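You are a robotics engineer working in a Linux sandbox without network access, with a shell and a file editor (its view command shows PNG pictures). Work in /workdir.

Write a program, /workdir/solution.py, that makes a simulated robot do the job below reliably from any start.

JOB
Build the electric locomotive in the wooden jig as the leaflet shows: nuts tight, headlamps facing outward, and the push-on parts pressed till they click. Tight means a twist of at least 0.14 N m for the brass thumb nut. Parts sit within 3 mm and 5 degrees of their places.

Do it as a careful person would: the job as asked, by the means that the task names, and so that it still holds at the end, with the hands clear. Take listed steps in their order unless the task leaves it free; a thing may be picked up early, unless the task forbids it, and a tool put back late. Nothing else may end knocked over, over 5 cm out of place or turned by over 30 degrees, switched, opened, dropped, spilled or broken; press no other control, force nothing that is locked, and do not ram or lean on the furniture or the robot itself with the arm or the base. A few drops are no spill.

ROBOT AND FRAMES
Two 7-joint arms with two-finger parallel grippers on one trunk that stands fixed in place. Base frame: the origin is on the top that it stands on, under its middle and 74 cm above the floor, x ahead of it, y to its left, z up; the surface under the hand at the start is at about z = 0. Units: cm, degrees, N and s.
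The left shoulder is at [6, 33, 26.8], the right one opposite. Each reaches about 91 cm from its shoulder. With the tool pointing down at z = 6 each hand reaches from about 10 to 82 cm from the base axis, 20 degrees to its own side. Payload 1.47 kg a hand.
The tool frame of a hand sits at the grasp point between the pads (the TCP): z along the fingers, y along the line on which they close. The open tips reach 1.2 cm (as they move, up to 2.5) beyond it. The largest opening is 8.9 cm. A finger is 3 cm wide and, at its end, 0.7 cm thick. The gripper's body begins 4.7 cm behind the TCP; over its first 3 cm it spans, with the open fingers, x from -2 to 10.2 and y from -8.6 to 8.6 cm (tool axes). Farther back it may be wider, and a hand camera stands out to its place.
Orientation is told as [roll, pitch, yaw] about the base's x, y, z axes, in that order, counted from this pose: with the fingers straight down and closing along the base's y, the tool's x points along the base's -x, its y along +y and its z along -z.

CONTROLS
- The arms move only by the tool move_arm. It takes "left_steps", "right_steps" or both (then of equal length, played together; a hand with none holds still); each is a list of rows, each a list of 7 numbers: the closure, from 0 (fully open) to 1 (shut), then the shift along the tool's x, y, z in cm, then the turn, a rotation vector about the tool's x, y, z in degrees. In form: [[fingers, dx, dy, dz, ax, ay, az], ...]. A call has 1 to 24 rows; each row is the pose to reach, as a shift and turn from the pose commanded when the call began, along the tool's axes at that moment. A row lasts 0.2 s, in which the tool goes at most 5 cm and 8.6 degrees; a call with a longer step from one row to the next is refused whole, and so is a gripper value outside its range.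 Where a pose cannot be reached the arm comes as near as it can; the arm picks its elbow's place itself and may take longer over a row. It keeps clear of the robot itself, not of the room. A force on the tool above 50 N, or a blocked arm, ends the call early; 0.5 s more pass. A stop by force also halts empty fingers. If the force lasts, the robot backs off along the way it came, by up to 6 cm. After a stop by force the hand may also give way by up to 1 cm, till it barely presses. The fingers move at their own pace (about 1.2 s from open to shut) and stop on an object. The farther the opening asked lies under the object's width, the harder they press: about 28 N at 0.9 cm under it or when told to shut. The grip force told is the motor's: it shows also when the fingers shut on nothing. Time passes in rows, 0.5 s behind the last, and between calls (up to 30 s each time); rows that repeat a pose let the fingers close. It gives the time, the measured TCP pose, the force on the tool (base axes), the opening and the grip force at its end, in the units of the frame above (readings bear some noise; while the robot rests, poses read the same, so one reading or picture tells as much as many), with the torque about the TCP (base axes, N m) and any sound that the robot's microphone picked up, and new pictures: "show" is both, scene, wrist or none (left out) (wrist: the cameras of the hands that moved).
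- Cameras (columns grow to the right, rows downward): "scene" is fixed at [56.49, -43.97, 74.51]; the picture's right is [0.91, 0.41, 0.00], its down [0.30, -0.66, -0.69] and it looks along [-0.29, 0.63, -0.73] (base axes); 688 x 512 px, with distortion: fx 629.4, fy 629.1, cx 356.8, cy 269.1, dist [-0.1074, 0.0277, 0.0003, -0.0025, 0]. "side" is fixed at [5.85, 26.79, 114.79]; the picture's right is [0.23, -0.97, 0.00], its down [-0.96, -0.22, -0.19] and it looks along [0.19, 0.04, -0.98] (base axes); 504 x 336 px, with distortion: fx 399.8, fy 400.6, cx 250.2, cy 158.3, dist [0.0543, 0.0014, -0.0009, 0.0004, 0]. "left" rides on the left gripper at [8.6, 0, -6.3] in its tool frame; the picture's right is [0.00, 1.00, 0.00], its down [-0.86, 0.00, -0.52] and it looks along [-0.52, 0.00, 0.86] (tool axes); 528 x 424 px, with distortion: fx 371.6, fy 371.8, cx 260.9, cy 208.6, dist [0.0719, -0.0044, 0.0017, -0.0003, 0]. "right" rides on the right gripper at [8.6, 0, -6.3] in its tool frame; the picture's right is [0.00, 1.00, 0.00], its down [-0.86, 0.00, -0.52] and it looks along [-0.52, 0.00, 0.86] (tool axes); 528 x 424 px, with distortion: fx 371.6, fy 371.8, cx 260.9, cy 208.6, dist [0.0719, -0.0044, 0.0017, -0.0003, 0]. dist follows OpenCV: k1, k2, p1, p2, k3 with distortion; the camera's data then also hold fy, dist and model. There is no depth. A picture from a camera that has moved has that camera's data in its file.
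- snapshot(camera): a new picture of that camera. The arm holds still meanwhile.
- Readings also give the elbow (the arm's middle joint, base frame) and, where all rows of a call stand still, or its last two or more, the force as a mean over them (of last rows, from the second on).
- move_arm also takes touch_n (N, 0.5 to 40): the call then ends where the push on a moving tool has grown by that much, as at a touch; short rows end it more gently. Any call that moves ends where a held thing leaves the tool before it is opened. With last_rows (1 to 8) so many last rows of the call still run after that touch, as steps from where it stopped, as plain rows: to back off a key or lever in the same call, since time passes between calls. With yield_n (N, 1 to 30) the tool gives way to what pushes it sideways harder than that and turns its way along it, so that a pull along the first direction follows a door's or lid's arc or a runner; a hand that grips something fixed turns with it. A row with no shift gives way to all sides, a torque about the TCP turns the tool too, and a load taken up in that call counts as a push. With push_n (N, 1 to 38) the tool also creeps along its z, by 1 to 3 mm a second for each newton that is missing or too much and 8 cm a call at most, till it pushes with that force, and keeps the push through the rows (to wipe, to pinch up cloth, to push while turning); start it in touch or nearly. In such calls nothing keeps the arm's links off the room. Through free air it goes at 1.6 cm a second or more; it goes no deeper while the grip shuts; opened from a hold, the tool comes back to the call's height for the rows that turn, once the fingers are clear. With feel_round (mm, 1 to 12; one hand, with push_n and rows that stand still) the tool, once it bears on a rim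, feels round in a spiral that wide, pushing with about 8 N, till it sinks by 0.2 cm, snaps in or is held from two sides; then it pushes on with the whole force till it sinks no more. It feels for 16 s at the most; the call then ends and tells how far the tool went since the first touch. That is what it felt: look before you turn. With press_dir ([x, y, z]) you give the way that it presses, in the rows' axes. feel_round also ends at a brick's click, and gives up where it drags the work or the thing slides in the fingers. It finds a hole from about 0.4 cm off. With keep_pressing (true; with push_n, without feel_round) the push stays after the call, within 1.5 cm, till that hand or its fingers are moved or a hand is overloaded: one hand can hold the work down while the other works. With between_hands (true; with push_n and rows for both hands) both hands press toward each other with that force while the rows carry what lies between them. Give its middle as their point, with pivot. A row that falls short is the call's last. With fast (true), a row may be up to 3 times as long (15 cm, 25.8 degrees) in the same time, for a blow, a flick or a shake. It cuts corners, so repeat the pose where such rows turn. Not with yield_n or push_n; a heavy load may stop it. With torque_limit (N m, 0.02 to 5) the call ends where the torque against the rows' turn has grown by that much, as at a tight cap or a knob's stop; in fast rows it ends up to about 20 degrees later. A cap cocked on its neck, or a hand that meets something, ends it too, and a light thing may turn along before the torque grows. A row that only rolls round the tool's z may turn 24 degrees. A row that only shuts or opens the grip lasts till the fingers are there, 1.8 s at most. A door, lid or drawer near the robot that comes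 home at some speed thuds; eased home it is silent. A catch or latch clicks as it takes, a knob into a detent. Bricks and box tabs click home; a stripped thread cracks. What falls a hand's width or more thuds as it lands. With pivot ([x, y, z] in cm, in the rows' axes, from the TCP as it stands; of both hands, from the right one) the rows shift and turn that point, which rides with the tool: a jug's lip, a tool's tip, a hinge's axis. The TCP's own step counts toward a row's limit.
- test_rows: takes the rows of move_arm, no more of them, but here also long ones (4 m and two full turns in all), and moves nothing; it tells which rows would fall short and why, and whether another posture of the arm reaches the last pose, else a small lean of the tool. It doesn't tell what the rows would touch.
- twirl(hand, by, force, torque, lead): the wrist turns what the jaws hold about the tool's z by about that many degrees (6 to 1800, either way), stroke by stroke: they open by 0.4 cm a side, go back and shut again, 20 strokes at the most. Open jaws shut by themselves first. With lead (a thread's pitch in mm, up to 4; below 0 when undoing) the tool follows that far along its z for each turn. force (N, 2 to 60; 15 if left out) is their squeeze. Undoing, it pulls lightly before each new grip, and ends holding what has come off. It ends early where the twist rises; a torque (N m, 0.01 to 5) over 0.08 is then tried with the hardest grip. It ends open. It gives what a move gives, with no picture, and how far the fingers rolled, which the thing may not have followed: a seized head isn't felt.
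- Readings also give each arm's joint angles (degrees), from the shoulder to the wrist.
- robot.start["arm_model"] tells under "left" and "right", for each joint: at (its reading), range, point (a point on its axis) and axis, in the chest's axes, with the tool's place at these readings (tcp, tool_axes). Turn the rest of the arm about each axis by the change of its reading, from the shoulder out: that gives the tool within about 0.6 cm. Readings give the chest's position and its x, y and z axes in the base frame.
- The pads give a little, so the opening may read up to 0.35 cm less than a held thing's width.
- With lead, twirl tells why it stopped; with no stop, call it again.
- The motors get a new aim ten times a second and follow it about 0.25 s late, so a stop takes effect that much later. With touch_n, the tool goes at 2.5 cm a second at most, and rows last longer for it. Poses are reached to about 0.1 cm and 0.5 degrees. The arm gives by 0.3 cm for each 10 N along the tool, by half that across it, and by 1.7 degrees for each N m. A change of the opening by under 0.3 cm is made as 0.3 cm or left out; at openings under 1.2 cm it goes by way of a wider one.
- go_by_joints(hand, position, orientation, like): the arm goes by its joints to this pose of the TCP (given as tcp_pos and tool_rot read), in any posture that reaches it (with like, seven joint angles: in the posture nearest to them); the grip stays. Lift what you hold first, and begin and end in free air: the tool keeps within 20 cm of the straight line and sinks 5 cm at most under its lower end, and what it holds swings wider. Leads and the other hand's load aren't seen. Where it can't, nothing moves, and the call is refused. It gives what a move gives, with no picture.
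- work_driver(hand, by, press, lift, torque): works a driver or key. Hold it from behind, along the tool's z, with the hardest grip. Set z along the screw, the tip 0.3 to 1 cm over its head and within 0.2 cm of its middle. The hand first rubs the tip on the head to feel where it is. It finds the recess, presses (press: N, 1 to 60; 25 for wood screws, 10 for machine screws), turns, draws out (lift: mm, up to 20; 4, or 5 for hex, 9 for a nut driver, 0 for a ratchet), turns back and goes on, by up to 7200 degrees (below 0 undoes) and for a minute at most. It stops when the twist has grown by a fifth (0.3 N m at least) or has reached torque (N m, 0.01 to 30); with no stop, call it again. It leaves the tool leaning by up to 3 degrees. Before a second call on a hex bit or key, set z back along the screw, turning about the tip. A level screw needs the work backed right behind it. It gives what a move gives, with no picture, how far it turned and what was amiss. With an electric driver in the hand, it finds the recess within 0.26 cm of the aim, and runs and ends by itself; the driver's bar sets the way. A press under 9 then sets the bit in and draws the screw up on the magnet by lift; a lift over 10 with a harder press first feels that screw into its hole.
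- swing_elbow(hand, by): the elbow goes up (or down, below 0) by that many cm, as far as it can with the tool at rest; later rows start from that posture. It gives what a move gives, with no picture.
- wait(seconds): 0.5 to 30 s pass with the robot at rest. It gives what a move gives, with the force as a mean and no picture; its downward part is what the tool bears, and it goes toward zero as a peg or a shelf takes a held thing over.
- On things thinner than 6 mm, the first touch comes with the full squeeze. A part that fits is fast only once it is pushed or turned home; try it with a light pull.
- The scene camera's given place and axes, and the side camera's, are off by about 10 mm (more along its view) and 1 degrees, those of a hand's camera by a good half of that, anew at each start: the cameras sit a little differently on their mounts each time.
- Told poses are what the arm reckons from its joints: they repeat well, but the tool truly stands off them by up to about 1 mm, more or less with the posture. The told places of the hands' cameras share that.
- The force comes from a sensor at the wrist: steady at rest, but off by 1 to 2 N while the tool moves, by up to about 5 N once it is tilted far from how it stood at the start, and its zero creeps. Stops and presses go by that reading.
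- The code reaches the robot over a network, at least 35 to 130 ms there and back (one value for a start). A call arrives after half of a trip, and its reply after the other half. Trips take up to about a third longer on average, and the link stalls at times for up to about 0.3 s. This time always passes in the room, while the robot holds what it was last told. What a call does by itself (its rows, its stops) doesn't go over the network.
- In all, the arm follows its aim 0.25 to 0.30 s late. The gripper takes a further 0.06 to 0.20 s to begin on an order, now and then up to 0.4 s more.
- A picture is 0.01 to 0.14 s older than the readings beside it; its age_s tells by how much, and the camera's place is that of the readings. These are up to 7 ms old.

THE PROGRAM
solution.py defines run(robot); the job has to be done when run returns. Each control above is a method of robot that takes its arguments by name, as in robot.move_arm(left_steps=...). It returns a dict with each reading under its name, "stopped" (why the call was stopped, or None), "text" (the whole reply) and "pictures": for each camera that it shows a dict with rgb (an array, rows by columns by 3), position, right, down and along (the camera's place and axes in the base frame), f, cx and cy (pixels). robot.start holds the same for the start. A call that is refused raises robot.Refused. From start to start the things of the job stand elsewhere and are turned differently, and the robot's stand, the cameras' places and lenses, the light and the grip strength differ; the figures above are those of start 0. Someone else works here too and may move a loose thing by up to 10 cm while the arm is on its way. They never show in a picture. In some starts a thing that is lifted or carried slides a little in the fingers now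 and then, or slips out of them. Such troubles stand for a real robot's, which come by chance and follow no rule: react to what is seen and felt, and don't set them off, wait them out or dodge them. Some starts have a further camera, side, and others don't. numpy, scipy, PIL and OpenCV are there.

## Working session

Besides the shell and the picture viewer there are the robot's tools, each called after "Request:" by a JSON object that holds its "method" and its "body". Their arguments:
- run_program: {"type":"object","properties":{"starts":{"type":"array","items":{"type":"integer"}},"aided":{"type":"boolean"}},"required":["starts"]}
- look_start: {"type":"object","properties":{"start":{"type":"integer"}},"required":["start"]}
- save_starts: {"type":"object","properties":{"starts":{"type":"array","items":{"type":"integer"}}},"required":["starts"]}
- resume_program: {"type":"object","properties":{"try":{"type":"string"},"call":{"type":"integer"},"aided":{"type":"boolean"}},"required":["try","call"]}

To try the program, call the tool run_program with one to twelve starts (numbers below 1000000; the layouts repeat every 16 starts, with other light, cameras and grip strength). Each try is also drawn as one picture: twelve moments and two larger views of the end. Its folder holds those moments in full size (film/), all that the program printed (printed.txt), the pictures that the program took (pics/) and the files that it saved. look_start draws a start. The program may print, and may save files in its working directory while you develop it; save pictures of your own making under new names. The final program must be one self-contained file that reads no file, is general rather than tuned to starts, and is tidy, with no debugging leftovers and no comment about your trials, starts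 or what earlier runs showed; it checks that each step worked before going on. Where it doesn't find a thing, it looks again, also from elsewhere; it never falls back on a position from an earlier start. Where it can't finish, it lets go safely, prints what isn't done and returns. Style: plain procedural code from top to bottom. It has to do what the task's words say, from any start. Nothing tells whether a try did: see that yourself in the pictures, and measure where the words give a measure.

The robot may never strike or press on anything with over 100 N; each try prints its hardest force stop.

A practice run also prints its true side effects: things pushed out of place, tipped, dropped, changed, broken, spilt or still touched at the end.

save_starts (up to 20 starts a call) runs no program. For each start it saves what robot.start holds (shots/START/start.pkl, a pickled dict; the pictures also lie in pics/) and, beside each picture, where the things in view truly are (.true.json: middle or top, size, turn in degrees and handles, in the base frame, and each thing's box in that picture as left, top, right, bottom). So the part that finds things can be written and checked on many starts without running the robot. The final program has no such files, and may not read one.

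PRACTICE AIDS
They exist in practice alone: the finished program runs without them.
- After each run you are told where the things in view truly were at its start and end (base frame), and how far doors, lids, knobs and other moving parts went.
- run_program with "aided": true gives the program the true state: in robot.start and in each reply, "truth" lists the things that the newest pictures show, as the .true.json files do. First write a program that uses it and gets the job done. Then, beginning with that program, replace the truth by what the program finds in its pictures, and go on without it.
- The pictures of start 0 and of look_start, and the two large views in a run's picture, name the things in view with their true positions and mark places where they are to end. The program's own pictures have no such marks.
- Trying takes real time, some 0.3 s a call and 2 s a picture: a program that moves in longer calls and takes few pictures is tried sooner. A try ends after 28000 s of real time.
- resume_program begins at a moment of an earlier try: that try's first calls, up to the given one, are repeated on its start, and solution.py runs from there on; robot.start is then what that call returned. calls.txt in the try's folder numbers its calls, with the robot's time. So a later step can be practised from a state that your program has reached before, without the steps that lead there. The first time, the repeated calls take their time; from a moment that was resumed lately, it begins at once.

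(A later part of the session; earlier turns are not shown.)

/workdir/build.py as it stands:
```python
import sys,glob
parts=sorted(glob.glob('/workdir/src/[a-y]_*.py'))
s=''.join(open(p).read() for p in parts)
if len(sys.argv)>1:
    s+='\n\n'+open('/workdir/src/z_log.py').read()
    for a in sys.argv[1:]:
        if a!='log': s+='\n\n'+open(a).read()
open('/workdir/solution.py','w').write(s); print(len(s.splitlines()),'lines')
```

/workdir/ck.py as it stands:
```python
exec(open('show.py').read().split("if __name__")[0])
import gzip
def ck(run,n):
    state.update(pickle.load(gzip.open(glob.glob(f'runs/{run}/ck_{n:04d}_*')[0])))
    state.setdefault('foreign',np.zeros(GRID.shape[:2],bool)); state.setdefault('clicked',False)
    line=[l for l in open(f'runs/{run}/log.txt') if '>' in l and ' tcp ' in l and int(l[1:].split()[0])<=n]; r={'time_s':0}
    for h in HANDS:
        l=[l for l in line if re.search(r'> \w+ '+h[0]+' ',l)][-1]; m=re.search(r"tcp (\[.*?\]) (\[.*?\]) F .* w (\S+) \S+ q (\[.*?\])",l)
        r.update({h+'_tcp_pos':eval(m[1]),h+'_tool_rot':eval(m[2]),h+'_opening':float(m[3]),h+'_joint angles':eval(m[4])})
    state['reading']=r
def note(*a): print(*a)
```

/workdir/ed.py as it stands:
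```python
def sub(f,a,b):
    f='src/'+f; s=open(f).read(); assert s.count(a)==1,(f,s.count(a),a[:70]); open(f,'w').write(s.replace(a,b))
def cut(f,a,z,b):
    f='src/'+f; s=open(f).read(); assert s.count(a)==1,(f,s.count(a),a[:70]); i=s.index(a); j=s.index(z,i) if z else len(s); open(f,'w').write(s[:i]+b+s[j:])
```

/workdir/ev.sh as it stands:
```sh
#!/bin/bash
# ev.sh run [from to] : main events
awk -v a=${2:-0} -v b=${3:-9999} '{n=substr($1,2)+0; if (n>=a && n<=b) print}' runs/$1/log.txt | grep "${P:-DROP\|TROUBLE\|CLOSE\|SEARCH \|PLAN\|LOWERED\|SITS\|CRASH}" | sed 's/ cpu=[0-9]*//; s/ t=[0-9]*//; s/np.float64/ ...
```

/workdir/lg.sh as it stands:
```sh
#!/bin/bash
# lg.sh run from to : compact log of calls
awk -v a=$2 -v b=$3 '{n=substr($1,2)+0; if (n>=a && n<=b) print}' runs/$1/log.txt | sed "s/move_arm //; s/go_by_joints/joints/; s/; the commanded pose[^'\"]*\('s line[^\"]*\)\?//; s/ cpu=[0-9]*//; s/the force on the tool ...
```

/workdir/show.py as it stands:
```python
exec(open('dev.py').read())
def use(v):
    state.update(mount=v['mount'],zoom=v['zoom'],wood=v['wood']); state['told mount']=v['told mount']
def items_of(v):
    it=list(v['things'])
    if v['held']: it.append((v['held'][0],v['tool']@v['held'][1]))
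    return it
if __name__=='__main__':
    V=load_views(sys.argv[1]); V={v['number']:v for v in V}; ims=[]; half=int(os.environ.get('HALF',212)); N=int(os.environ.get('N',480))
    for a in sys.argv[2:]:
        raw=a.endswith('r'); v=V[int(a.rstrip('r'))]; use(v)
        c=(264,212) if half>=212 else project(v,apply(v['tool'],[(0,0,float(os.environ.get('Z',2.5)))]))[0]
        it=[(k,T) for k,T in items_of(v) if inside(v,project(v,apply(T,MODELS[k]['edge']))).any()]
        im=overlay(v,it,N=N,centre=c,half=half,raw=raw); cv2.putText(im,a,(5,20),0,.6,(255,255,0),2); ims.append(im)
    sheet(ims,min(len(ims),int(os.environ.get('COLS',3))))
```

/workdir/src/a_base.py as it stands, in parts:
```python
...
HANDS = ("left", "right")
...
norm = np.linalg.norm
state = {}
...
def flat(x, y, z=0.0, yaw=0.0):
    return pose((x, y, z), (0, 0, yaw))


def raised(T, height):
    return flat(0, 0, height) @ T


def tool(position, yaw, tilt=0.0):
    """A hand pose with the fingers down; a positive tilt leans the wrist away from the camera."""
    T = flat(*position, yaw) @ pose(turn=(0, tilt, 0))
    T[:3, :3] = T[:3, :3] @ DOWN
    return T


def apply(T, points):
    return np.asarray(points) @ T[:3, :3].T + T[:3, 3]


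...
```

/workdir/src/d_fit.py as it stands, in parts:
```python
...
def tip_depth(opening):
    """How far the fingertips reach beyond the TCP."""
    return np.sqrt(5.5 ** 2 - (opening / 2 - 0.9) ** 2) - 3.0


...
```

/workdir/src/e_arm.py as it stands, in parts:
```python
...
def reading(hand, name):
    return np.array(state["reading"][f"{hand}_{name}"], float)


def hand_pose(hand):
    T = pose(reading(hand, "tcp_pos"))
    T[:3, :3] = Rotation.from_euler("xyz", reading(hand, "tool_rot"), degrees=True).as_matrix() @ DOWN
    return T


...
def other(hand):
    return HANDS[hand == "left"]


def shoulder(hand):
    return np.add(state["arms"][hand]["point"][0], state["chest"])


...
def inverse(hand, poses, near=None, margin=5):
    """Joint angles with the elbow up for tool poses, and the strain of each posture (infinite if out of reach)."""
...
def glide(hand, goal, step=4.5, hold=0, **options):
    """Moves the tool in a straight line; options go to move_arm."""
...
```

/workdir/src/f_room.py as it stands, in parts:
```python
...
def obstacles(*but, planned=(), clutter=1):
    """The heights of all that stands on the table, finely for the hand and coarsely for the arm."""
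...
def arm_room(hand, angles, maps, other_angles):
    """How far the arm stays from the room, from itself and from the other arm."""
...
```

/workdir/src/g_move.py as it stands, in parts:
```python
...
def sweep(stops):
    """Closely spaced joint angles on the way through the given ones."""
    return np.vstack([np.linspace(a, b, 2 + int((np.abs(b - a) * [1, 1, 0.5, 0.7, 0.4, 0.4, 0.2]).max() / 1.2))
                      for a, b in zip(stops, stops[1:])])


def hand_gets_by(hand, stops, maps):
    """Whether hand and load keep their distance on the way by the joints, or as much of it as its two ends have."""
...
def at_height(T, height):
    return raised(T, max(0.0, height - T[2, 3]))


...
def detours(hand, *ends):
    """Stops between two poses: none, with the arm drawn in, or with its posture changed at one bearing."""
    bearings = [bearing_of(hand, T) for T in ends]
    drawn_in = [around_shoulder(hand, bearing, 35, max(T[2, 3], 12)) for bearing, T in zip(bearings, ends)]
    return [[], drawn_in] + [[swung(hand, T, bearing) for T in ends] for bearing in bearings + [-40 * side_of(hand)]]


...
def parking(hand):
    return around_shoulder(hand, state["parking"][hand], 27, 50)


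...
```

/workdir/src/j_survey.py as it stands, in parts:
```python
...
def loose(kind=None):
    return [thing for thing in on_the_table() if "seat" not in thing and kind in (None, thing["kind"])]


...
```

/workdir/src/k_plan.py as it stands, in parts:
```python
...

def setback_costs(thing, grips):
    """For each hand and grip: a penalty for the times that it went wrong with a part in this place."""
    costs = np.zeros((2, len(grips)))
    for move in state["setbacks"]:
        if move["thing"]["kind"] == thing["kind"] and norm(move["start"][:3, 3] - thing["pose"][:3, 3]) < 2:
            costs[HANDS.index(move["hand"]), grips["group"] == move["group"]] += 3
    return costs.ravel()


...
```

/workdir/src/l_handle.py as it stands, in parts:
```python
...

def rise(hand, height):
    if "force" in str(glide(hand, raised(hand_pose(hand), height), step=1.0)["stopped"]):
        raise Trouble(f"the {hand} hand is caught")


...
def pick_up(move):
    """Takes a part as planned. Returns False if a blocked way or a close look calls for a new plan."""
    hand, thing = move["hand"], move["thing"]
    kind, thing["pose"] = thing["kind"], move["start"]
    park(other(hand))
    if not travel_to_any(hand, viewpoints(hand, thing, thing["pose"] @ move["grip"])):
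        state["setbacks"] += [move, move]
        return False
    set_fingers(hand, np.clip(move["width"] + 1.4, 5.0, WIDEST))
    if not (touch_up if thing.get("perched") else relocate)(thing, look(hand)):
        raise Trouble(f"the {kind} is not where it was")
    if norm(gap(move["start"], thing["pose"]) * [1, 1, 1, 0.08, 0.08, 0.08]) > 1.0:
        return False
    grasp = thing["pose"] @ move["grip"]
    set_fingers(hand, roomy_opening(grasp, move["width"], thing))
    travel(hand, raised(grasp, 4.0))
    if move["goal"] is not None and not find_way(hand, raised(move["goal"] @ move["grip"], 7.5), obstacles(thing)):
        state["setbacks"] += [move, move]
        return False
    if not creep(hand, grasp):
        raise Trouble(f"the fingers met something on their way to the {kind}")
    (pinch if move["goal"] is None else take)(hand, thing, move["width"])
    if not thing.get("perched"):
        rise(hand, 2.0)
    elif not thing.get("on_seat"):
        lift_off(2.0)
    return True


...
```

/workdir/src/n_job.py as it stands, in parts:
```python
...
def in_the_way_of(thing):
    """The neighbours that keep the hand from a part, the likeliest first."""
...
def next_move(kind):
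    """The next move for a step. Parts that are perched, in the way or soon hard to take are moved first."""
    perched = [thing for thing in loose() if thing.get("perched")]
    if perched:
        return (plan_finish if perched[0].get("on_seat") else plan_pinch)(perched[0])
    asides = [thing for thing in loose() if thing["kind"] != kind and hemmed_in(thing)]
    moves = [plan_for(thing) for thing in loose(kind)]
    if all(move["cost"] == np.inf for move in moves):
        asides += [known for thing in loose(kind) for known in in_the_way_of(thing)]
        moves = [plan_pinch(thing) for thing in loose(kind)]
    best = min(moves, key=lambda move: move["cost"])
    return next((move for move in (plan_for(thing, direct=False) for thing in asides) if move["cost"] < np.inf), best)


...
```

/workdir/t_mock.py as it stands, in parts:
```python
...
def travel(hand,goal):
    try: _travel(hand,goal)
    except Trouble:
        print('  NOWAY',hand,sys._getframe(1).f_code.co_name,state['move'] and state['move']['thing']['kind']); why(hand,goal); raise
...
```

```bash
cd /workdir; cat dev.py | head -20; python build.py log; cat > t.py <<'F'
exec(open('ck.py').read()); ck('025_start36',918)
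hand='right'; maps=obstacles(*loose())
def at(r,off,tilt,z,w,b=38):
    p=shoulder(hand)[:2]+r*np.array([np.cos(np.radians(b)),np.sin(np.radians(b))])
    return tool((*p,z),b+off+180,tilt)@flat(0,0,-tip_depth(w))
rs=np.arange(20,6,-0.25); parked=inverse('left',parking('left'))[0]
for tilt in (-40,-30,-20,-10,0):
    out=[]
    for off in (-90,-60,-30,0,15,30,45,60,90):
        P=np.array([at(r,off,tilt,0.5,3.4) for r in rs]); ok=np.ones(len(rs),bool); q=None
        for h in (7.5,0):
            q,s=inverse(hand,raised(P,h),q,7.5); ok&=np.isfinite(s)&(arm_room(hand,q,maps,parked)>0.3)
        out.append(rs[np.argmin(ok)])
    print(tilt,out)
F
python t.py | sed 's/np.float64//g'
```

```text
import pickle, ast, re, time, sys, glob, json, os
os.system("rm -f /workdir/v/a.png")
for f in sorted(glob.glob('/workdir/src/[a-y]_*.py')): exec(compile(open(f).read(),f,'exec'))
np.set_printoptions(suppress=True,linewidth=200,precision=2)
def read_pose(r,h):
    state['reading']=r; return hand_pose(h)
def setup(s):
    r=pickle.load(open(f'/workdir/shots/{s}/start.pkl','rb'))
    state['told mount']={h:inv(read_pose(r,h))@told_pose(r['pictures'][h]) for h in HANDS}
    state.update(mount=dict(state['told mount']),zoom={h:1. for h in HANDS},arms=r['arm_model'],chest=np.array(r['chest position']),things=[],held=None); return r
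def load_log(p):
    return [dict(make_view(h,r['pictures'][h],r[h+'_opening']),name=n) for h,n,r in pickle.load(open(p,'rb'))]
def overlay(view,items,N=480,pad=1.15,blockers=(),centre=None,half=None,gamma=.7,raw=False):
    pts=np.vstack([project(view,apply(T,np.vstack(MODELS[k]['corners']))) for k,T in items]) if centre is None else None
    c=(pts.min(0)+pts.max(0))/2 if centre is None else np.array(centre); w=(pts.max(0)-pts.min(0)).max()/2*pad+3 if half is None else half
    k=N/2/w; M=np.array([[k,0,N/2-k*c[0]],[0,k,N/2-k*c[1]]])
    im=cv2.warpAffine(view['rgb'][:,:,::-1],M,(N,N),flags=cv2.INTER_CUBIC); im=(255*(im/255.)**gamma).astype(np.uint8)
    if raw: return im
    for kind,T in items:
        m=MODELS[kind]; i=visible_edges(view,m,T,[b for b in list(items)+list(blockers) if b[1] is not T],5000)
2669 lines
-40 [(16.0), (11.25), (9.0), (20.0), (20.0), (20.0), (20.0), (11.25), (16.0)]
-30 [(18.75), (13.75), (11.0), (20.0), (20.0), (20.0), (12.0), (13.75), (18.75)]
-20 [(20.0), (18.0), (15.75), (15.0), (15.0), (15.75), (16.5), (18.0), (20.0)]
-10 [(20.0), (20.0), (20.0), (19.75), (20.0), (20.0), (20.0), (20.0), (20.0)]
0 [(20.0), (20.0), (20.0), (20.0), (20.0), (20.0), (20.0), (20.0), (20.0)]
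```

```bash
cd /workdir; cp -r src old/src_ctx12a; cat > e1.py <<'F'
exec(open('ed.py').read())
sub('l_handle.py','''def rise(hand, height):
    if "force" in str(glide(hand, raised(hand_pose(hand), height), step=1.0)["stopped"]):
''','''def backed_off(T, height):
    """A hand pose higher up: straight above, or back along the fingers where they are close to the foot of an arm."""
    tips = apply(T, (0, 0, tip_depth(0)))
    if min(norm((tips - shoulder(hand))[:2]) for hand in HANDS) > 12:
        return raised(T, height)
    return T @ flat(0, 0, max(height, 4) / T[2, 2])


def rise(hand, height):
    if "force" in str(glide(hand, backed_off(hand_pose(hand), height), step=1.0)["stopped"]):
''')
sub('l_handle.py','travel(hand, raised(grasp, 4.0))','travel(hand, backed_off(grasp, 4.0))')
sub('k_plan.py','''def setback_costs(thing, grips):
    """For each hand and grip: a penalty for the times that it went wrong with a part in this place."""
    costs = np.zeros((2, len(grips)))
    for move in state["setbacks"]:
        if move["thing"]["kind"] == thing["kind"] and norm(move["start"][:3, 3] - thing["pose"][:3, 3]) < 2:
            costs[HANDS.index(move["hand"]), grips["group"] == move["group"]] += 3
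''','''def setbacks_with(thing):
    """The moves that went wrong with a part in its present place."""
    return [move for move in state["setbacks"]
            if move["thing"]["kind"] == thing["kind"] and norm(move["start"][:3, 3] - thing["pose"][:3, 3]) < 2]


def setback_costs(thing, grips):
    """For each hand and grip: a penalty for the times that it went wrong."""
    costs = np.zeros((2, len(grips)))
    for move in setbacks_with(thing):
        costs[HANDS.index(move["hand"]), grips["group"] == move["group"]] += 3
''')
sub('n_job.py','''    if all(move["cost"] == np.inf for move in moves):
        asides += [known for thing in loose(kind) for known in in_the_way_of(thing)]
        moves = [plan_pinch''','''    if all(move["cost"] == np.inf or len(setbacks_with(move["thing"])) > 4 for move in moves):
        asides += [known for thing in loose(kind) for known in in_the_way_of(thing)]
        moves += [plan_pinch''')
F
python e1.py; grep -n "def tip_depth" -A4 src/*.py; P="TROUBLE" ./ev.sh 025_start33; for s in 32 34 35 36 37 39; do echo $s; P="TROUBLE" ./ev.sh 025_start$s 0 895 | grep -v refused; done
```

```text
src/d_fit.py:57:def tip_depth(opening):
src/d_fit.py-58-    """How far the fingertips reach beyond the TCP."""
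src/d_fit.py-59-    return np.sqrt(5.5 ** 2 - (opening / 2 - 0.9) ** 2) - 3.0
src/d_fit.py-60-
src/d_fit.py-61-
[265] TROUBLE the disc slipped out of the fingers
[305] TROUBLE the fingers did not get the disc as they should
[392] TROUBLE the disc slipped out of the fingers
[496] TROUBLE the nut slipped out of the fingers
[598] TROUBLE the board has slid in the fingers
[657] TROUBLE the left arm has no clear way
[690] TROUBLE the left arm has no clear way
[702] TROUBLE the left arm has no clear way
[1205] TROUBLE go_by_joints was refused: it found no way there; nothing moved
32
34
[128] TROUBLE the fingers did not get the wheelset as they should
35
[141] TROUBLE the wheelset has slid in the fingers
[266] TROUBLE the disc slipped out of the fingers
[424] TROUBLE the nut slipped out of the fingers
[608] TROUBLE the speaker has slid in the fingers
[731] TROUBLE the bonnet slipped out of the fingers
[774] TROUBLE the bonnet has slid in the fingers
36
[175] TROUBLE the footplate has slid in the fingers
[288] TROUBLE the disc has slid in the fingers
[502] TROUBLE the cab has slid in the fingers
[574] TROUBLE the bonnet has slid in the fingers
37
[90] TROUBLE the wheelset has slid in the fingers
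[541] TROUBLE the cab has slid in the fingers
[617] TROUBLE the bonnet has slid in the fingers
[867] TROUBLE the pantograph has slid in the fingers
39
```

```bash
cd /workdir; for a in "35 141" "35 608" "35 774" "36 175" "36 288" "36 502" "36 574" "37 90" "37 541" "37 617" "37 867" "33 598"; do set -- $a; echo "== $a"; P="took\|grip " W=110 ./ev.sh 025_start$1 $(($2-25)) $2 | tail -3; done; cat src/m_seat.py
```

```text
== 35 141
[141] view 26 right check_grip F [-0.2,0.0,-0.7]
[141] grip wheelset 0.55 [0.02 0.01 0] [-0.01 -0.05 0.1] w 3.89
[141] grip wheelset 0.67 [0.07 0.01 0.12] [0.14 8.27 -0.23] w 3.89
== 35 608
[603] took speaker 0.78 [-0.02 -0.01 -0] [0 0.01 0] w 2.15
[608] view 102 left check_grip F [0.0,-0.6,-0.2]
[608] grip speaker 0.59 [0.12 0 0] [0 -4.63 0] w 2.15
== 35 774
[774] view 129 right check_grip F [0.4,0.2,0.1]
[774] grip bonnet 0.44 [0.02 -0.01 -0] [0.01 -1.25 -0.1] w 4.4
[774] grip bonnet 0.76 [0.03 -0.01 0.35] [-0.01 -0.55 -0.09] w 4.4
== 36 175
[175] view 32 left check_grip F [-0.1,-0.4,-0.8]
[175] grip footplate 0.32 [-0.02 -0.01 -0] [-0.01 2.07 -0.02] w 5.81
[175] grip footplate 0.51 [-0.11 0 0.35] [0.01 -0.03 -0.13] w 5.81
== 36 288
[288] view 51 right check_grip F [0.2,0.5,-0.9]
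[288] grip disc 0.53 [0.2 -0.03 -0] [-0 0.16 0] w 3.31
[288] grip disc 0.72 [-0.07 0 0.35] [0.01 0.26 0] w 3.31
== 36 502
[502] view 85 left check_grip F [0.8,-0.9,0.4]
[502] grip cab 0.35 [0.23 0.04 0] [0.04 -1.66 -0.07] w 5.89
[502] grip cab 0.53 [-0.11 0.01 0.8] [0.03 0.54 -0.14] w 5.89
== 36 574
[574] view 96 right check_grip F [-0.3,0.4,-0.5]
[574] grip bonnet 0.32 [-0.05 0.02 0] [0.02 -0.09 -0.28] w 4.41
[574] grip bonnet 0.5 [-0.02 0.06 0.35] [0.05 3.29 1.35] w 4.41
== 37 90
[90] view 19 right check_grip F [0.3,0.4,-0.4]
[90] grip wheelset 0.39 [0.06 0.01 0] [-0.04 0.01 0.06] w 3.88
[90] grip wheelset 0.66 [0.01 0 0.33] [0.07 -17.29 0.19] w 3.88
== 37 541
[541] view 87 right check_grip F [0.6,-0.2,0.3]
[541] grip cab 0.36 [-0.07 0.04 -0] [0.01 0.73 -0.61] w 5.6
[541] grip cab 0.36 [-0.03 -0.04 0.8] [-0.02 -0.37 0.61] w 5.6
== 37 617
[612] took bonnet 0.72 [-0.02 -0.01 0] [-0.01 0.02 0.03] w 4.41
[617] view 99 left check_grip F [0.9,0.4,0.0]
[617] grip bonnet 0.58 [-0.01 0.03 -0] [-0.01 3.77 0.57] w 4.41
== 37 867
[863] grip pantograph 0.53 [0.07 0.01 -0] [-0.01 -2.96 0.15] w 2.42
[867] view 137 left check_grip F [1.1,0.4,0.9]
[867] grip pantograph 0.53 [0.07 0.02 -0] [-0 -3.74 0.42] w 2.42
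== 33 598
[598] view 105 left check_grip F [-0.5,-0.4,0.4]
[598] grip board 0.28 [0.01 0 -0] [0 0.13 -0.07] w 2.6
[598] grip board 0.6 [0.04 -0 0.35] [0.01 -0.75 -0.08] w 2.6


# ---------------------------------------------------------------- fitting a part

# The leaflet's steps. Each part has what it sits on, its distance from the middle (a pair has one each way), its
# height over the underside of the chassis, and how far it has to be lifted to come clear of its seat.
STEPS = dict(chassis=("jig", 0, 0, 1.2), wheelset=("chassis", 3.6, -0.35, 3.15), motor=("chassis", 0, 1.2, 1.6),
             footplate=("chassis", 0, 1.5, 2.7), disc=("chassis", 6.4, 3.1, 2.4), nut=("chassis", 6.4, 4.5, 1.0),
             board=("footplate", 0, 3.1, 0.65), speaker=("board", 0, 4.1, 0.7), cab=("footplate", 0, 3.1, 2.4),
             bonnet=("footplate", 6.07, 3.1, 5.2), coupling=("footplate", 10.75, 1.98, 0.95),
             roof=("cab", 0, 7.7, 0.6), pantograph=("roof", 0, 9.8, 0.6), lamp=("bonnet", 8.07, 6.3, 0.7))
# How far over its seat the hand leaves a part that it cannot take all the way down.
LEFT_HIGH = dict(motor=0.55, nut=0.5)
# The parts that click, each with the opening and the height at which the fingertips can press on it.
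PUSH_ON = dict(board=(1.0, 1.0), speaker=(0, 1.4), roof=(1.0, 2.1), pantograph=(0, 2.66), lamp=(0, 2.0))
TIGHT = 0.2


def assembly():
    return [thing for thing in state["things"] if "seat" in thing]


def seats_of(kind):
    """A part's seats in the jig's axes."""
    _, x, z, _ = STEPS[kind]
    return [flat(0, 0, 2.6, yaw) @ flat(x, 0, z) for yaw in ((0, 180) if x else (0,))]


def open_seats(kind):
    taken = [thing["seat"][:3, 3] for thing in assembly() if thing["kind"] == kind]
    return [seat for seat in seats_of(kind) if all(norm(seat[:3, 3] - place) > 1 for place in taken)]


def host_of(kind, seat):
    """The fitted part that a seat is on; until there is one, the jig."""
    hosts = [thing for thing in assembly() if thing["kind"] == STEPS[kind][0]]
    return min(hosts or assembly()[:1], key=lambda host: norm(host["seat"][:3, 3] - seat[:3, 3]))


def seat_pose(kind, seat):
    host = host_of(kind, seat)
    return host["pose"] @ inv(host["seat"]) @ seat


def sight_assembly(views, host):
    """Fits all that is built so far to pictures, then one part of it by itself. Returns whether it was found."""
    built = assembly()
    change, match = shift_of_assembly(views)
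    if match < 0.2:
        return False
    for thing in built + [thing for thing in loose() if thing.get("perched")]:
        thing["pose"] = change @ thing["pose"]
    rest = solids_of(thing for thing in built if thing is not host)
    change, _ = refine(solids_of([host]), views, (0.03, 0.03, 0.003, 0.003, 0.003, 0.2), (2.5, 1.5, 1.2), rest, 900, host["pose"])
    host["pose"] = change @ host["pose"]
    return True


def line_up(seat, views):
    """Looks at the held part and at its seat. Returns the pose of the tool at which the part would be home."""
    kind = state["held"]["thing"]["kind"]
    view, steady = check_grip()
    if not steady:
        raise Trouble(f"the {kind} has slid in the fingers")
    views.append(view)
    if not sight_assembly(views, host_of(kind, seat)):
        raise Trouble("the locomotive does not look as it should")
    return nearest_likeness(kind, seat_pose(kind, seat), held_pose()) @ inv(state["held"]["grip"])


def bring_over(hand, seat, goal):
    """Carries the held part to just over its seat, with a look from the side and one from there."""
    kind, views = state["held"]["thing"]["kind"], []
    lead, beside = STEPS[kind][3], 7.5 if extent(kind).max() > 10 else 3.0
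    outward = pose(0.3 * goal[:3, 0] * (kind == "bonnet"))
    if not travel_to_any(hand, [raised(goal @ inv(state["held"]["grip"]), lead + up) @ flat(0, side * beside)
                                for up in (5, 8, 2.2) for side in (1, -1, 0)]):
        raise Trouble(f"the {hand} arm has no way to the seat of the {kind}")
    above = outward @ raised(line_up(seat, views), lead + 0.6)
    go_straight(hand, at_height(above, hand_pose(hand)[2, 3]), 2.0)
    if not creep(hand, above, 0.5):
        raise Trouble(f"the {kind} met something over its seat")
    home = line_up(seat, views)
    creep(hand, outward @ raised(home, lead + 0.3))
    if kind == "bonnet" and creep(hand, outward @ raised(home, 0.8)):
        creep(hand, raised(home, 0.8), 0.1)
    return home


def bear_down(hand, force):
    """Pushes lightly, giving way sideways, until the hand sinks no more."""
    for _ in range(5):
        before = hand_pose(hand)[2, 3]
        stand_still(hand, 6, push_n=force, yield_n=1)
        if before - hand_pose(hand)[2, 3] < 0.08:
            return


def lower_into_seat(hand, home):
    """Lets the held part down; where it catches, it is felt into place."""
    kind = state["held"]["thing"]["kind"]
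    low_enough = home[2, 3] + LEFT_HIGH.get(kind, 0) + (0.33 if kind in PUSH_ON else 0.3)
    for width in (3, 5):
        creep(hand, raised(home, LEFT_HIGH.get(kind, 0) - 0.3), 0.15, 2.5)
        bear_down(hand, 4)
        if hand_pose(hand)[2, 3] > low_enough:
            stand_still(hand, 8, push_n=5 if kind in LEFT_HIGH else 8, feel_round=width)
            bear_down(hand, 4)
        if hand_pose(hand)[2, 3] <= low_enough:
            return
        stand_still(hand, 6, push_n=1, yield_n=1)
        rise(hand, 0.5)
        creep(hand, at_height(home, hand_pose(hand)[2, 3]), 0.15)
    raise Trouble(f"the {kind} does not go into its seat")


def press(hand, give):
    """Pushes harder and harder until a click is heard, or until the fingers slide."""
    top = hand_pose(hand)[2, 3]
    for force in (10, 14, 18, 22, 26, 30, 34):
        if state["clicked"] or hand_pose(hand)[2, 3] < top - 0.3:
            break
        stand_still(hand, 8, push_n=force, yield_n=give)
    stand_still(hand, 6, push_n=6, yield_n=1)


def press_from_above(hand, thing, home):
    """Presses a part home with the fingertips."""
    opening, top = PUSH_ON[thing["kind"]]
    set_fingers(hand, opening)
    goal = pose(thing["pose"][:3, 3] + (top + tip_depth(opening)) * UP - home[:3, 3]) @ home
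    creep(hand, at_height(goal, hand_pose(hand)[2, 3]), 0.5)
    creep(hand, raised(goal, 0.8), 0.5)
    creep(hand, raised(goal, -0.3), 0.15, 2.5)
    press(hand, 5)
    stand_still(hand, 6, push_n=1, yield_n=1)
    set_fingers(hand, opening + 0.6)
    rise(hand, 4.0)


def tighten(hand):
    """Screws the held nut down. Returns whether it came tight; the fingers end open."""
    for _ in range(6):
        if "torque" in str(command("twirl", hand=hand, by=1800, force=20, torque=TIGHT, lead=0.8)["stopped"]):
            return True
    return False


def sits_well(thing, views):
    """Whether pictures show a part in its seat."""
    rest = solids_of(known for known in assembly() if known is not thing)
    change, match = refine(solids_of([thing]), views, (0.1, 0.1, 0.1, 1, 1, 2), (7, 4, 2.5, 1.5, 1.2), rest, 900, thing["pose"])
    shift, turn = offset(thing["kind"], thing["pose"], change @ thing["pose"])
    return match > 0.3 and shift < 0.3 and turn < 4


def inspect(hand, thing):
    """Checks a part that was just fitted, from where the hand is and if need be from two more sides."""
    set_fingers(hand, 6.0)
    kind, start = thing["kind"], hand_pose(hand)
    for turn in (0, 30, -30):
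        goal = looking_at(hand, middle(kind, thing["pose"]), 20, yaw_of(start) + turn, 0)
        if turn == 0 or travel_to_any(hand, [goal]):
            view = look(hand)
            if sight_assembly([view], host_of(kind, thing["seat"])) and sits_well(thing, [view]):
                return True
    return False


def take_out(hand, thing, grasp, width):
    """Takes a part again that does not sit as it should."""
    del thing["seat"]
    set_fingers(hand, min(width + 1.0, WIDEST))
    travel(hand, raised(grasp, 5.0))
    creep(hand, grasp)
    take(hand, thing, width)
    raise Trouble(f"the {thing['kind']} does not sit as it should")


def fit_part(goal):
    """Puts the held part into its seat, makes it fast and checks it."""
    hand, thing, width = (state["held"][key] for key in ("hand", "thing", "width"))
    kind = thing["kind"]
    seat = min(open_seats(kind), key=lambda seat: norm(seat_pose(kind, seat)[:3, 3] - goal[:3, 3]))
    home = line_up(seat, []) if thing.get("on_seat") else bring_over(hand, seat, goal)
    lower_into_seat(hand, home)
    if kind in PUSH_ON:
        press(hand, 1)
    stand_still(hand, 6, push_n=2 if kind == "nut" else 1, yield_n=1)
    fast = kind == "nut" and tighten(hand)
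    grasp = hand_pose(hand)
    thing["seat"] = seat
    let_go(seat_pose(kind, seat), 0.6, 5.0)
    if kind in PUSH_ON and not state["clicked"]:
        press_from_above(hand, thing, home)
    fast, state["clicked"] = fast or state["clicked"], False
    if not inspect(hand, thing) or kind in (*PUSH_ON, "nut") and not fast:
        if not fast:
            take_out(hand, thing, grasp, width)
        state["faults"].append(f"a {kind} is fast but may not sit true")
```

```bash
cd /workdir; Q=1 W=220 ./lg.sh 025_start33 640 712 | grep -v "view "
```

```text
[640 t=1419] > l (6,[1,0,0,0,0,0,0]) {'push_n': 6,'yield_n': 1} tcp [22.05,-2.88,8.49] [-0.2,-0.1,0] F [-0.6,-1.7,5.3]  w 2.6 28.1 q [63,0,3,144,0,36,-114] [[-4.3,68.8]]
[641 t=1421] > l (6,[1,0,0,0,0,0,0]) {'push_n': 1,'yield_n': 1} tcp [22.05,-2.89,8.49] [0,0,0.1] F [-0.5,-0.9,1]  w 2.6 27.4 q [63,0,3,144,0,36,-114] [[-4.3,68.8]]
[642 t=1422] > l (2,[0.64,0,0,0,0,0,0]) tcp [22.05,-2.88,8.48] [0,0,0.1] F [-0.7,-0.5,0.2]  w 3.23 0 q [63,0,3,144,0,36,-114] [[-4.3,68.8]]
[643 t=1423] > l (5,[0.64,0,0,-5,0,0,0]) tcp [21.97,-2.82,13.49] [-0.1,-0.1,0.1] F [-0.9,-0.7,0.4]  w 3.23 0 q [62,-7,4,141,1,46,-114] [[-4.3,68.8]]
[644 t=1425] > l (2,[0.33,0,0,0,0,0,0]) tcp [21.98,-2.84,13.51] [-0.1,-0.1,0.1] F [-0.7,-0.6,0.1]  w 6.05 0 q [62,-7,4,141,1,46,-114] [[-4.3,68.8]]
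[645 t=1426] > wait [[-4.3,68.8]]
[646 t=1426] shift left 0.64 [-0.01 -0.02 -0.04]
[646 t=1426] sight_assembly footplate 0.69 [ 0.01 -0. 0. -0. -0. 0.05]
[646 t=1426] SITS_WELL board 0.86 [ 0. 0.02 0.08 -1.36 -0.03 0.11]
[646 t=1426] PLAN speaker left 10 False [-0.08 16.04 0. ] [29.12 18.88 0. ] w 2.2 tilt -30 up 1
[646 t=1426] PLAN speaker left 10.3 False [-0.08 16.04 0. ] [29.12 18.88 0. ] w 2.2 tilt -20 up 1
[646 t=1426] PLAN speaker left 10.3 False [-0.08 16.04 0. ] [29.12 18.88 0. ] w 2.2 tilt -40 up 1
[646 t=1426] PLAN speaker left 10.5 False [-0.08 16.04 0. ] [29.12 18.88 0. ] w 2.2 tilt 20 up 1
[646 t=1426] PLAN speaker left 11 False [-0.08 16.04 0. ] [29.12 18.88 0. ] w 2.2 tilt 30 up 1
[647 t=1457] > l (2,[0.33,-0.01,-0.01,-5.49,-0,0,0]) tcp [21.93,-2.86,18.98] [-0.2,-0.1,0.1] F [-0.9,-0.5,0.7]  w 6.05 0.1 q [62,-12,4,137,1,56,-115] [[-4.3,68.8]]
[648 t=1459] > joints l tcp [36.03,7.74,18.99] [-0.1,0.1,26] F [-0.9,-1.1,0.4]  w 6.05 0.1 q [40,-12,0,136,0,56,-114] [[-4.3,68.8]]
[649 t=1466] > joints l tcp [20.28,21.1,18.98] [0,30.2,-116.9] F [-0.7,-0.7,0.6]  w 6.05 0 q [70,-44,-1,160,-23,86,139] [[-4.3,68.8]]
[650 t=1467] > joints l tcp [9.03,14.62,19.05] [-0.1,30,-157.5] F [-0.8,-0.9,0.8]  w 6.05 0 q [106,-44,3,161,-20,84,136] [[-4.3,68.8]]
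[651 t=1468] > joints l tcp [-3.65,17.16,18.96] [0.2,30.2,162.1] F [-0.8,-1,0.6]  w 6.05 0.1 q [144,-44,6,161,-19,84,135] [[-4.3,68.8]]
[652 t=1470] > l (4,[0.33,-5.82,0,10.02,0,-0,0]) tcp [-3.7,17.19,7.37] [0.1,30.2,162.2] F [-0.5,-0.7,0.3]  w 6.05 0.1 q [140,-26,7,171,-24,57,146] [[-4.3,68.8]]
[653 t=1471] > l (2,[0.44,0,0,0,0,0,0]) tcp [-3.71,17.18,7.38] [0.1,30.1,162.2] F [-0.7,-0.6,0.2]  w 5.04 0 q [140,-26,7,171,-24,57,146] [[-4.3,68.8]]
[654 t=1472] > wait [[-4.3,68.8]]
[655 t=1472] relocate speaker True 0.88 [-0. -0.17 0.03 -0. 0. 0. ]
[656 t=1473] > l (2,[0.6,0,0,0,0,0,0]) tcp [-3.7,17.19,7.37] [0.1,30.1,162.2] F [-0.9,-0.6,0.2]  w 3.63 0 q [140,-26,7,171,-24,57,146] [[-4.3,68.8]]
[657 t=1475] > joints l tcp [-1.09,15.47,7.11] [0,30,-157.8] F [-0.8,-0.8,0.7]  w 3.63 0 q [112,-17,16,163,-12,60,157] [[-4.3,68.8]]
[657 t=1475] PLAN speaker right 11.2 False [-0.02 15.88 0. ] [29.12 18.88 0. ] w 2.2 tilt 40 up 1
[657 t=1475] TROUBLE the left arm has no clear way
[658 t=1490] > l (2,[0.59,0,0,0,0,0,0]) tcp [-0.99,15.47,7.08] [0,30,-158] F [-0.8,-0.8,0.6]  w 3.63 0 q [112,-17,16,163,-12,60,157] [[-4.3,68.8]]
[659 t=1492] > l (4,[0.59,2,0,-3.46,0,-0,0]) tcp [-1.02,15.52,11.08] [0,29.9,-158] F [-0.8,-0.8,0.2]  w 3.63 0 q [113,-25,16,161,-9,69,153] [[-4.3,68.8]]
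[660 t=1494] > l (2,[0,0,0,0,0,0,0]) tcp [-1.02,15.52,11.07] [0,30,-158] F [-0.9,-0.8,0.2]  w 8.84 0 q [113,-25,16,161,-9,69,153] [[-4.3,68.8]]
[661 t=1496] > joints l tcp [0.83,15.51,17.73] [-0.2,14.9,151.6] F [-0.9,-0.8,0.3]  w 8.84 0.1 q [136,-66,-9,170,-23,80,109] [[-4.3,68.8]]
[662 t=1497] > wait [[-4.3,68.8]]
[664 t=1501] > joints l tcp [-5.26,15.73,16.9] [-0.1,-0.1,1.6] F [-1,-0.8,0.7]  w 8.84 0.1 q [122,-57,1,169,1,68,-56] [[-4.3,68.8]]
[665 t=1502] > wait [[-4.3,68.8]]
[667 t=1506] > joints l tcp [0.33,15.02,17.74] [0,15.1,111.7] F [-1,-0.9,0.3]  w 8.84 0.1 q [138,-82,-14,176,-29,80,71] [[-4.3,68.8]]
[668 t=1507] > wait [[-4.3,68.8]]
[669 t=1507] CLOSE speaker True 0.86 rest [ 0. 15.94 -0.01] up [0. 0. 1.] truth []
[669 t=1507] PLAN speaker left 9.7 False [ 0. 15.94 0. ] [29.12 18.88 0. ] w 2.2 tilt -40 up 1
[670 t=1529] > joints l tcp [-3.56,14.93,12.32] [0.1,-4.9,15.8] F [-0.5,-1,0.4]  w 8.84 0.1 q [122,-48,-1,172,-4,59,-41] [[-4.3,68.8]]
[671 t=1531] > l (2,[0.44,0,0,0,0,0,0]) tcp [-3.56,14.93,12.31] [0.1,-4.8,15.8] F [-0.5,-0.9,0.4]  w 5.04 0.1 q [122,-48,-1,172,-4,59,-41] [[-4.3,68.8]]
[672 t=1532] > wait [[-4.3,68.8]]
[673 t=1532] relocate speaker True 0.78 [ 0.04 0. 0.02 -0. 0.02 -0. ]
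[674 t=1534] > l (2,[0.6,0,0,0,0,0,0]) tcp [-3.56,14.94,12.31] [0.1,-4.8,15.8] F [-0.6,-0.9,0.4]  w 3.63 0 q [122,-48,-1,172,-4,59,-41] [[-4.3,68.8]]
[675 t=1535] > joints l tcp [-1.2,15.59,7.02] [0,-40,15.9] F [-0.7,-0.5,0.7]  w 3.63 0.1 q [130,-7,4,157,-20,67,-16] [[-4.3,68.8]]
[675 t=1535] PLAN speaker left 10.3 False [-0.04 15.92 0. ] [29.12 18.88 0. ] w 2.2 tilt -20 up 1
[676 t=1546] > l (1,[0.6,-0.63,0,-0.75,-0,0,-0]) tcp [-1.14,15.6,8.01] [0,-39.9,15.9] F [-0.6,-0.6,0.4]  w 3.63 0 q [130,-9,4,157,-20,69,-17] [[-4.3,68.8]]
[677 t=1547] > joints l tcp [-3.47,14.53,12.36] [-0.1,-4.9,21.5] F [-0.8,-0.5,0.2]  w 3.63 0.1 q [122,-47,-2,172,-6,59,-35] [[-4.3,68.8]]
[678 t=1548] > l (2,[0.44,0,0,0,0,0,0]) tcp [-3.49,14.55,12.33] [-0.1,-4.9,21.5] F [-0.5,-0.6,0]  w 5.04 0 q [122,-47,-2,172,-6,59,-35] [[-4.3,68.8]]
[679 t=1549] > wait [[-4.3,68.8]]
[680 t=1549] relocate speaker True 0.77 [-0.02 0.01 0.02 -0. 0.02 0. ]
[681 t=1551] > l (2,[0.6,0,0,0,0,0,0]) tcp [-3.48,14.55,12.32] [-0.1,-4.9,21.5] F [-0.5,-0.6,0]  w 3.63 0 q [122,-47,-2,172,-6,59,-35] [[-4.3,68.8]]
[682 t=1552] > joints l tcp [-0.71,15.59,10.02] [0,-20.1,21.8] F [-0.6,-0.9,0.5]  w 3.63 0.1 q [124,-33,-1,168,-13,63,-27] [[-4.3,68.8]]
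[683 t=1553] > l (1,[0.6,0.95,0.05,2.62,0,0,0]) tcp [-0.7,15.69,7.19] [0.1,-20.4,21.8] F [-0.8,-0.4,0.6]  w 3.63 0 q [124,-28,0,170,-14,55,-25] [[-4.3,68.8]]
[683 t=1553] PLAN speaker left 10.7 False [-0.02 15.92 0. ] [29.12 18.88 0. ] w 2.2 tilt 20 up 1
[684 t=1572] > l (1,[0.6,-0.98,0,-2.63,0,0,-0]) tcp [-0.69,15.73,10.03] [-0.1,-20,21.8] F [-1.2,-1,0.6]  w 3.63 0.1 q [124,-34,0,168,-13,63,-27] [[-4.3,68.8]]
[685 t=1576] > joints l tcp [-1.51,16.35,12.79] [-0.1,20.1,163.4] F [-0.6,-0.8,0.4]  w 3.63 0 q [145,-51,-10,172,-26,71,134] [[-4.3,68.8]]
[686 t=1578] > l (2,[0.44,0,0,0,0,0,0]) tcp [-1.51,16.35,12.78] [-0.1,20.1,163.3] F [-0.7,-0.8,0.4]  w 5.04 0.1 q [145,-51,-10,172,-26,71,134] [[-4.3,68.8]]
[687 t=1579] > wait [[-4.3,68.8]]
[688 t=1579] relocate speaker True 0.87 [ 0. 0.01 0.01 -0. -0. 0. ]
[689 t=1580] > l (2,[0.6,0,0,0,0,0,0]) tcp [-1.51,16.35,12.78] [-0.1,20.1,163.3] F [-0.8,-0.8,0.3]  w 3.63 0.1 q [145,-51,-10,172,-26,71,134] [[-4.3,68.8]]
[690 t=1582] > joints l tcp [-0.7,15.63,7.23] [0,20.1,-156.6] F [-0.5,-0.6,0.6]  w 3.63 0.1 q [120,-28,3,170,-12,55,154] [[-4.3,68.8]]
[690 t=1582] PLAN speaker right 11.2 False [-0.02 15.91 0. ] [29.12 18.88 0. ] w 2.2 tilt -40 up 1
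[690 t=1582] TROUBLE the left arm has no clear way
[691 t=1597] > l (2,[0.59,0,0,0,0,0,0]) tcp [-0.7,15.63,7.22] [0.1,20,-156.6] F [-0.9,-0.6,0.6]  w 3.63 0.1 q [120,-28,3,170,-12,55,154] [[-4.3,68.8]]
[692 t=1598] > l (4,[0.59,1.37,0.01,-3.76,-0,-0,0]) tcp [-0.68,15.64,11.23] [0.1,20,-156.6] F [-1.1,-0.6,0.3]  w 3.63 0.1 q [120,-36,4,167,-10,65,152] [[-4.3,68.8]]
[693 t=1600] > l (2,[0,0,0,0,0,0,0]) tcp [-0.68,15.63,11.22] [0.1,20,-156.6] F [-1.1,-0.7,0.3]  w 8.88 0.1 q [120,-36,4,167,-10,65,152] [[-4.3,68.8]]
[694 t=1602] > joints l tcp [0.8,15.5,17.69] [0.1,14.8,151.9] F [-0.7,-0.4,-0.1]  w 8.88 0 q [136,-66,-9,171,-23,80,109] [[-4.3,68.8]]
[695 t=1603] > wait [[-4.3,68.8]]
[697 t=1607] > joints l tcp [-5.27,15.72,16.88] [-0.1,-0.1,2] F [-0.9,-1,0.4]  w 8.88 0.1 q [122,-57,1,169,1,68,-56] [[-4.3,68.8]]
[698 t=1608] > wait [[-4.3,68.8]]
[700 t=1612] > joints l tcp [0.36,15.03,17.69] [-0.1,15,111.9] F [-1.4,-0.9,0.4]  w 8.88 0 q [138,-82,-14,176,-29,80,71] [[-4.3,68.8]]
[701 t=1613] > wait [[-4.3,68.8]]
[702 t=1613] CLOSE speaker True 0.86 rest [-0. 15.94 -0. ] up [0. 0. 1.] truth []
[702 t=1613] PLAN speaker right 11.3 False [-0. 15.94 0. ] [29.12 18.88 0. ] w 2.2 tilt 40 up 1
[702 t=1613] TROUBLE the left arm has no clear way
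[703 t=1634] > l (2,[0,0,0,0,0,0,0]) tcp [0.36,15.03,17.7] [-0.1,15,111.8] F [-1.3,-1,0.3]  w 8.88 0.1 q [138,-82,-14,176,-29,80,71] [[-4.3,68.8]]
[704 t=1636] > l (5,[0,1.04,-0.01,-3.86,0,-0,-0]) tcp [0.33,15.09,21.67] [-0.1,15,111.8] F [-1.2,-0.6,0.1]  w 8.88 0.1 q [140,-79,-12,169,-26,85,71] [[-4.3,68.8]]
[705 t=1637] > l (2,[0,0,0,0,0,0,0]) tcp [0.34,15.08,21.67] [-0.1,15,111.8] F [-1.1,-0.6,0]  w 8.88 0.2 q [140,-79,-12,169,-26,85,71] [[-4.3,68.8]]
[706 t=1640] > joints l tcp [-1.35,13.62,12.6] [0,-0.2,60.4] F [-0.8,-0.7,0.1]  w 8.88 0.1 q [112,-52,-1,174,-1,58,-8] [[-4.3,68.8]]
[707 t=1640] > wait [[-4.3,68.8]]
[709 t=1643] > joints l tcp [-1.36,13.6,12.64] [-0.1,-0.1,60.4] F [-0.9,-0.5,0.3]  w 8.88 0.1 q [111,-52,0,174,0,58,-9] [[-4.3,68.8]]
[710 t=1646] > joints l tcp [-0.53,15.67,17.66] [0.2,14.9,131.5] F [-1.1,-0.9,0.2]  w 8.88 0.1 q [144,-73,-14,173,-28,81,97] [[-4.3,68.8]]
[711 t=1647] > joints l tcp [0.7,15.34,17.66] [0.2,14.9,135.5] F [-1,-0.9,0]  w 8.88 0 q [141,-74,-14,173,-29,82,97] [[-4.3,68.8]]
[712 t=1648] > wait [[-4.3,68.8]]
```

```bash
cd /workdir; ./ev.sh 025_start33 703 800; ls runs/025_start33 | grep "ck_0[67]"; cat > t.py <<'F'
exec(open('ck.py').read()); ck('025_start33',657)
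hand='left'; maps=obstacles(); print(state['parking'],state['walls'], state['leaflet'][:3,3], reading('right','joint angles'))
start,now=hand_pose(hand),reading(hand,'joint angles'); goal=parking(hand)
for detour in range(5):
    for height in (0,10,16,22,30,36):
        stops = [at_height(start, height), at_height(goal, height)]
        stops[1:1] = detours(hand, *stops)[detour]
        angles, strain = inverse(hand, stops)
        (lifted, lowered), (up, down) = inverse(hand, [stops[0], goal], [now, angles[-1]])
        angles[0], strain[0] = (lifted, up) if height > start[2, 3] else (now, 0)
        gaps = arm_room(hand, sweep([now, *angles, lowered]), maps, reading(other(hand), "joint angles"))
        print(detour,height,strain,round(down,1),hand_gets_by(hand, angles, maps),gaps[[0,-1]],round(gaps.min(),1),gaps.argmin(),len(gaps))
F
python t.py
```

```text
[716] CLOSE speaker True 0.86 rest [-0.02 15.95 -0.02] up [0 0 1.] truth []
[716] PLAN speaker left 11.0 False [-0.02 15.95 0] [29.12 18.88 0] w 2.2 tilt -30 up 1.0
[738] PLAN speaker right 0.1 True [29.12 18.88 0] [22.09 -2.88 6.65] w 2.2 tilt 0 up 1.0
[767] LOWERED speaker right [-0.04 0.19 0.18 0.19 0.29 0.11]
[776] SITS_WELL speaker 0.8 [0.02 -0.05 0.15 1.24 0.08 0.01]
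[776] PLAN cab right 0.5 True [14.12 1.11 0] [21.97 -2.81 5.65] w 5.9 tilt 0 up 1.0
[800] LOWERED cab right [0.06 0.15 0.04 -0.24 0.19 -0.08]
ck_0615_board.pkl.gz
ck_0646_speaker.pkl.gz
ck_0657_recover.pkl.gz
ck_0657_speaker.pkl.gz
ck_0669_speaker.pkl.gz
ck_0675_speaker.pkl.gz
ck_0683_speaker.pkl.gz
ck_0690_recover.pkl.gz
ck_0690_speaker.pkl.gz
ck_0702_recover.pkl.gz
ck_0702_speaker.pkl.gz
ck_0716_speaker.pkl.gz
ck_0738_speaker.pkl.gz
ck_0776_cab.pkl.gz
{'left': 30, 'right': -45} (np.float64(64.125), np.float64(61.625)) [45.12 -2.5   0.  ] [-44. -29.   0.  98.   0. 111.   1.]
0 0 [0. 0.] 0.0 False [5.  6.5] -7.0 21 124
0 10 [1.35 0.  ] 0.0 False [5.  6.5] -7.0 29 136
0 16 [0.87 0.  ] 0.0 False [5.  6.5] -7.0 37 146
0 22 [0.56 0.  ] 0.0 False [5.  6.5] -6.0 41 152
0 30 [0.36 0.  ] 0.0 False [5.  6.5] -5.2 42 154
0 36 [0.26 0.  ] 0.0 False [5.  6.5] -4.8 48 160
1 0 [0.   0.05 0.   0.  ] 0.0 False [5.  6.5] -6.4 39 165
1 10 [1.35 0.05 0.   0.  ] 0.0 False [5.  6.5] -6.4 45 171
1 16 [0.87 0.   0.   0.  ] 0.0 False [5.  6.5] -6.8 49 175
1 22 [0.56 0.   0.   0.  ] 0.0 False [5.  6.5] -7.0 52 178
1 30 [0.36 0.   0.   0.  ] 0.0 False [5.  6.5] -7.0 52 179
1 36 [0.26 0.   0.   0.  ] 0.0 False [5.  6.5] -7.0 57 184
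2 0 [0.   1.65 0.   0.  ] 0.0 False [5.  6.5] -3.0 56 168
2 10 [1.35 1.35 0.   0.  ] 0.0 False [5.  6.5] -3.0 59 171
2 16 [0.87 0.87 0.   0.  ] 0.0 False [5.  6.5] -3.0 61 173
2 22 [0.56 0.58 0.   0.  ] 0.0 False [5.  6.5] -3.0 59 171
2 30 [0.36 0.39 0.   0.  ] 0.0 False [5.  6.5] -3.0 56 168
2 36 [0.26 0.29 0.   0.  ] 0.0 False [5.  6.5] -3.0 62 174
3 0 [0.   1.65 0.   0.  ] 0.0 False [5.  6.5] -4.5 25 163
3 10 [1.35 1.35 0.   0.  ] 0.0 False [5.  6.5] -4.5 32 171
3 16 [0.87 0.87 0.   0.  ] 0.0 False [5.  6.5] -4.5 37 173
3 22 [0.56 0.58 0.   0.  ] 0.0 False [5.  6.5] -4.6 40 170
3 30 [0.36 0.39 0.   0.  ] 0.0 False [5.  6.5] -4.6 41 167
3 36 [0.26 0.29 0.   0.  ] 0.0 False [5.  6.5] -4.6 47 173
4 0 [0.   1.65 0.   0.  ] 0.0 False [5.  6.5] -4.5 25 163
4 10 [1.35 1.35 0.   0.  ] 0.0 False [5.  6.5] -4.6 33 171
4 16 [0.87 0.87 0.   0.  ] 0.0 False [5.  6.5] -4.6 38 173
4 22 [0.56 0.58 0.   0.  ] 0.0 False [5.  6.5] -4.6 40 170
4 30 [0.36 0.39 0.   0.  ] 0.0 False [5.  6.5] -4.6 41 167
4 36 [0.26 0.29 0.   0.  ] 0.0 False [5.  6.5] -4.6 47 173
```

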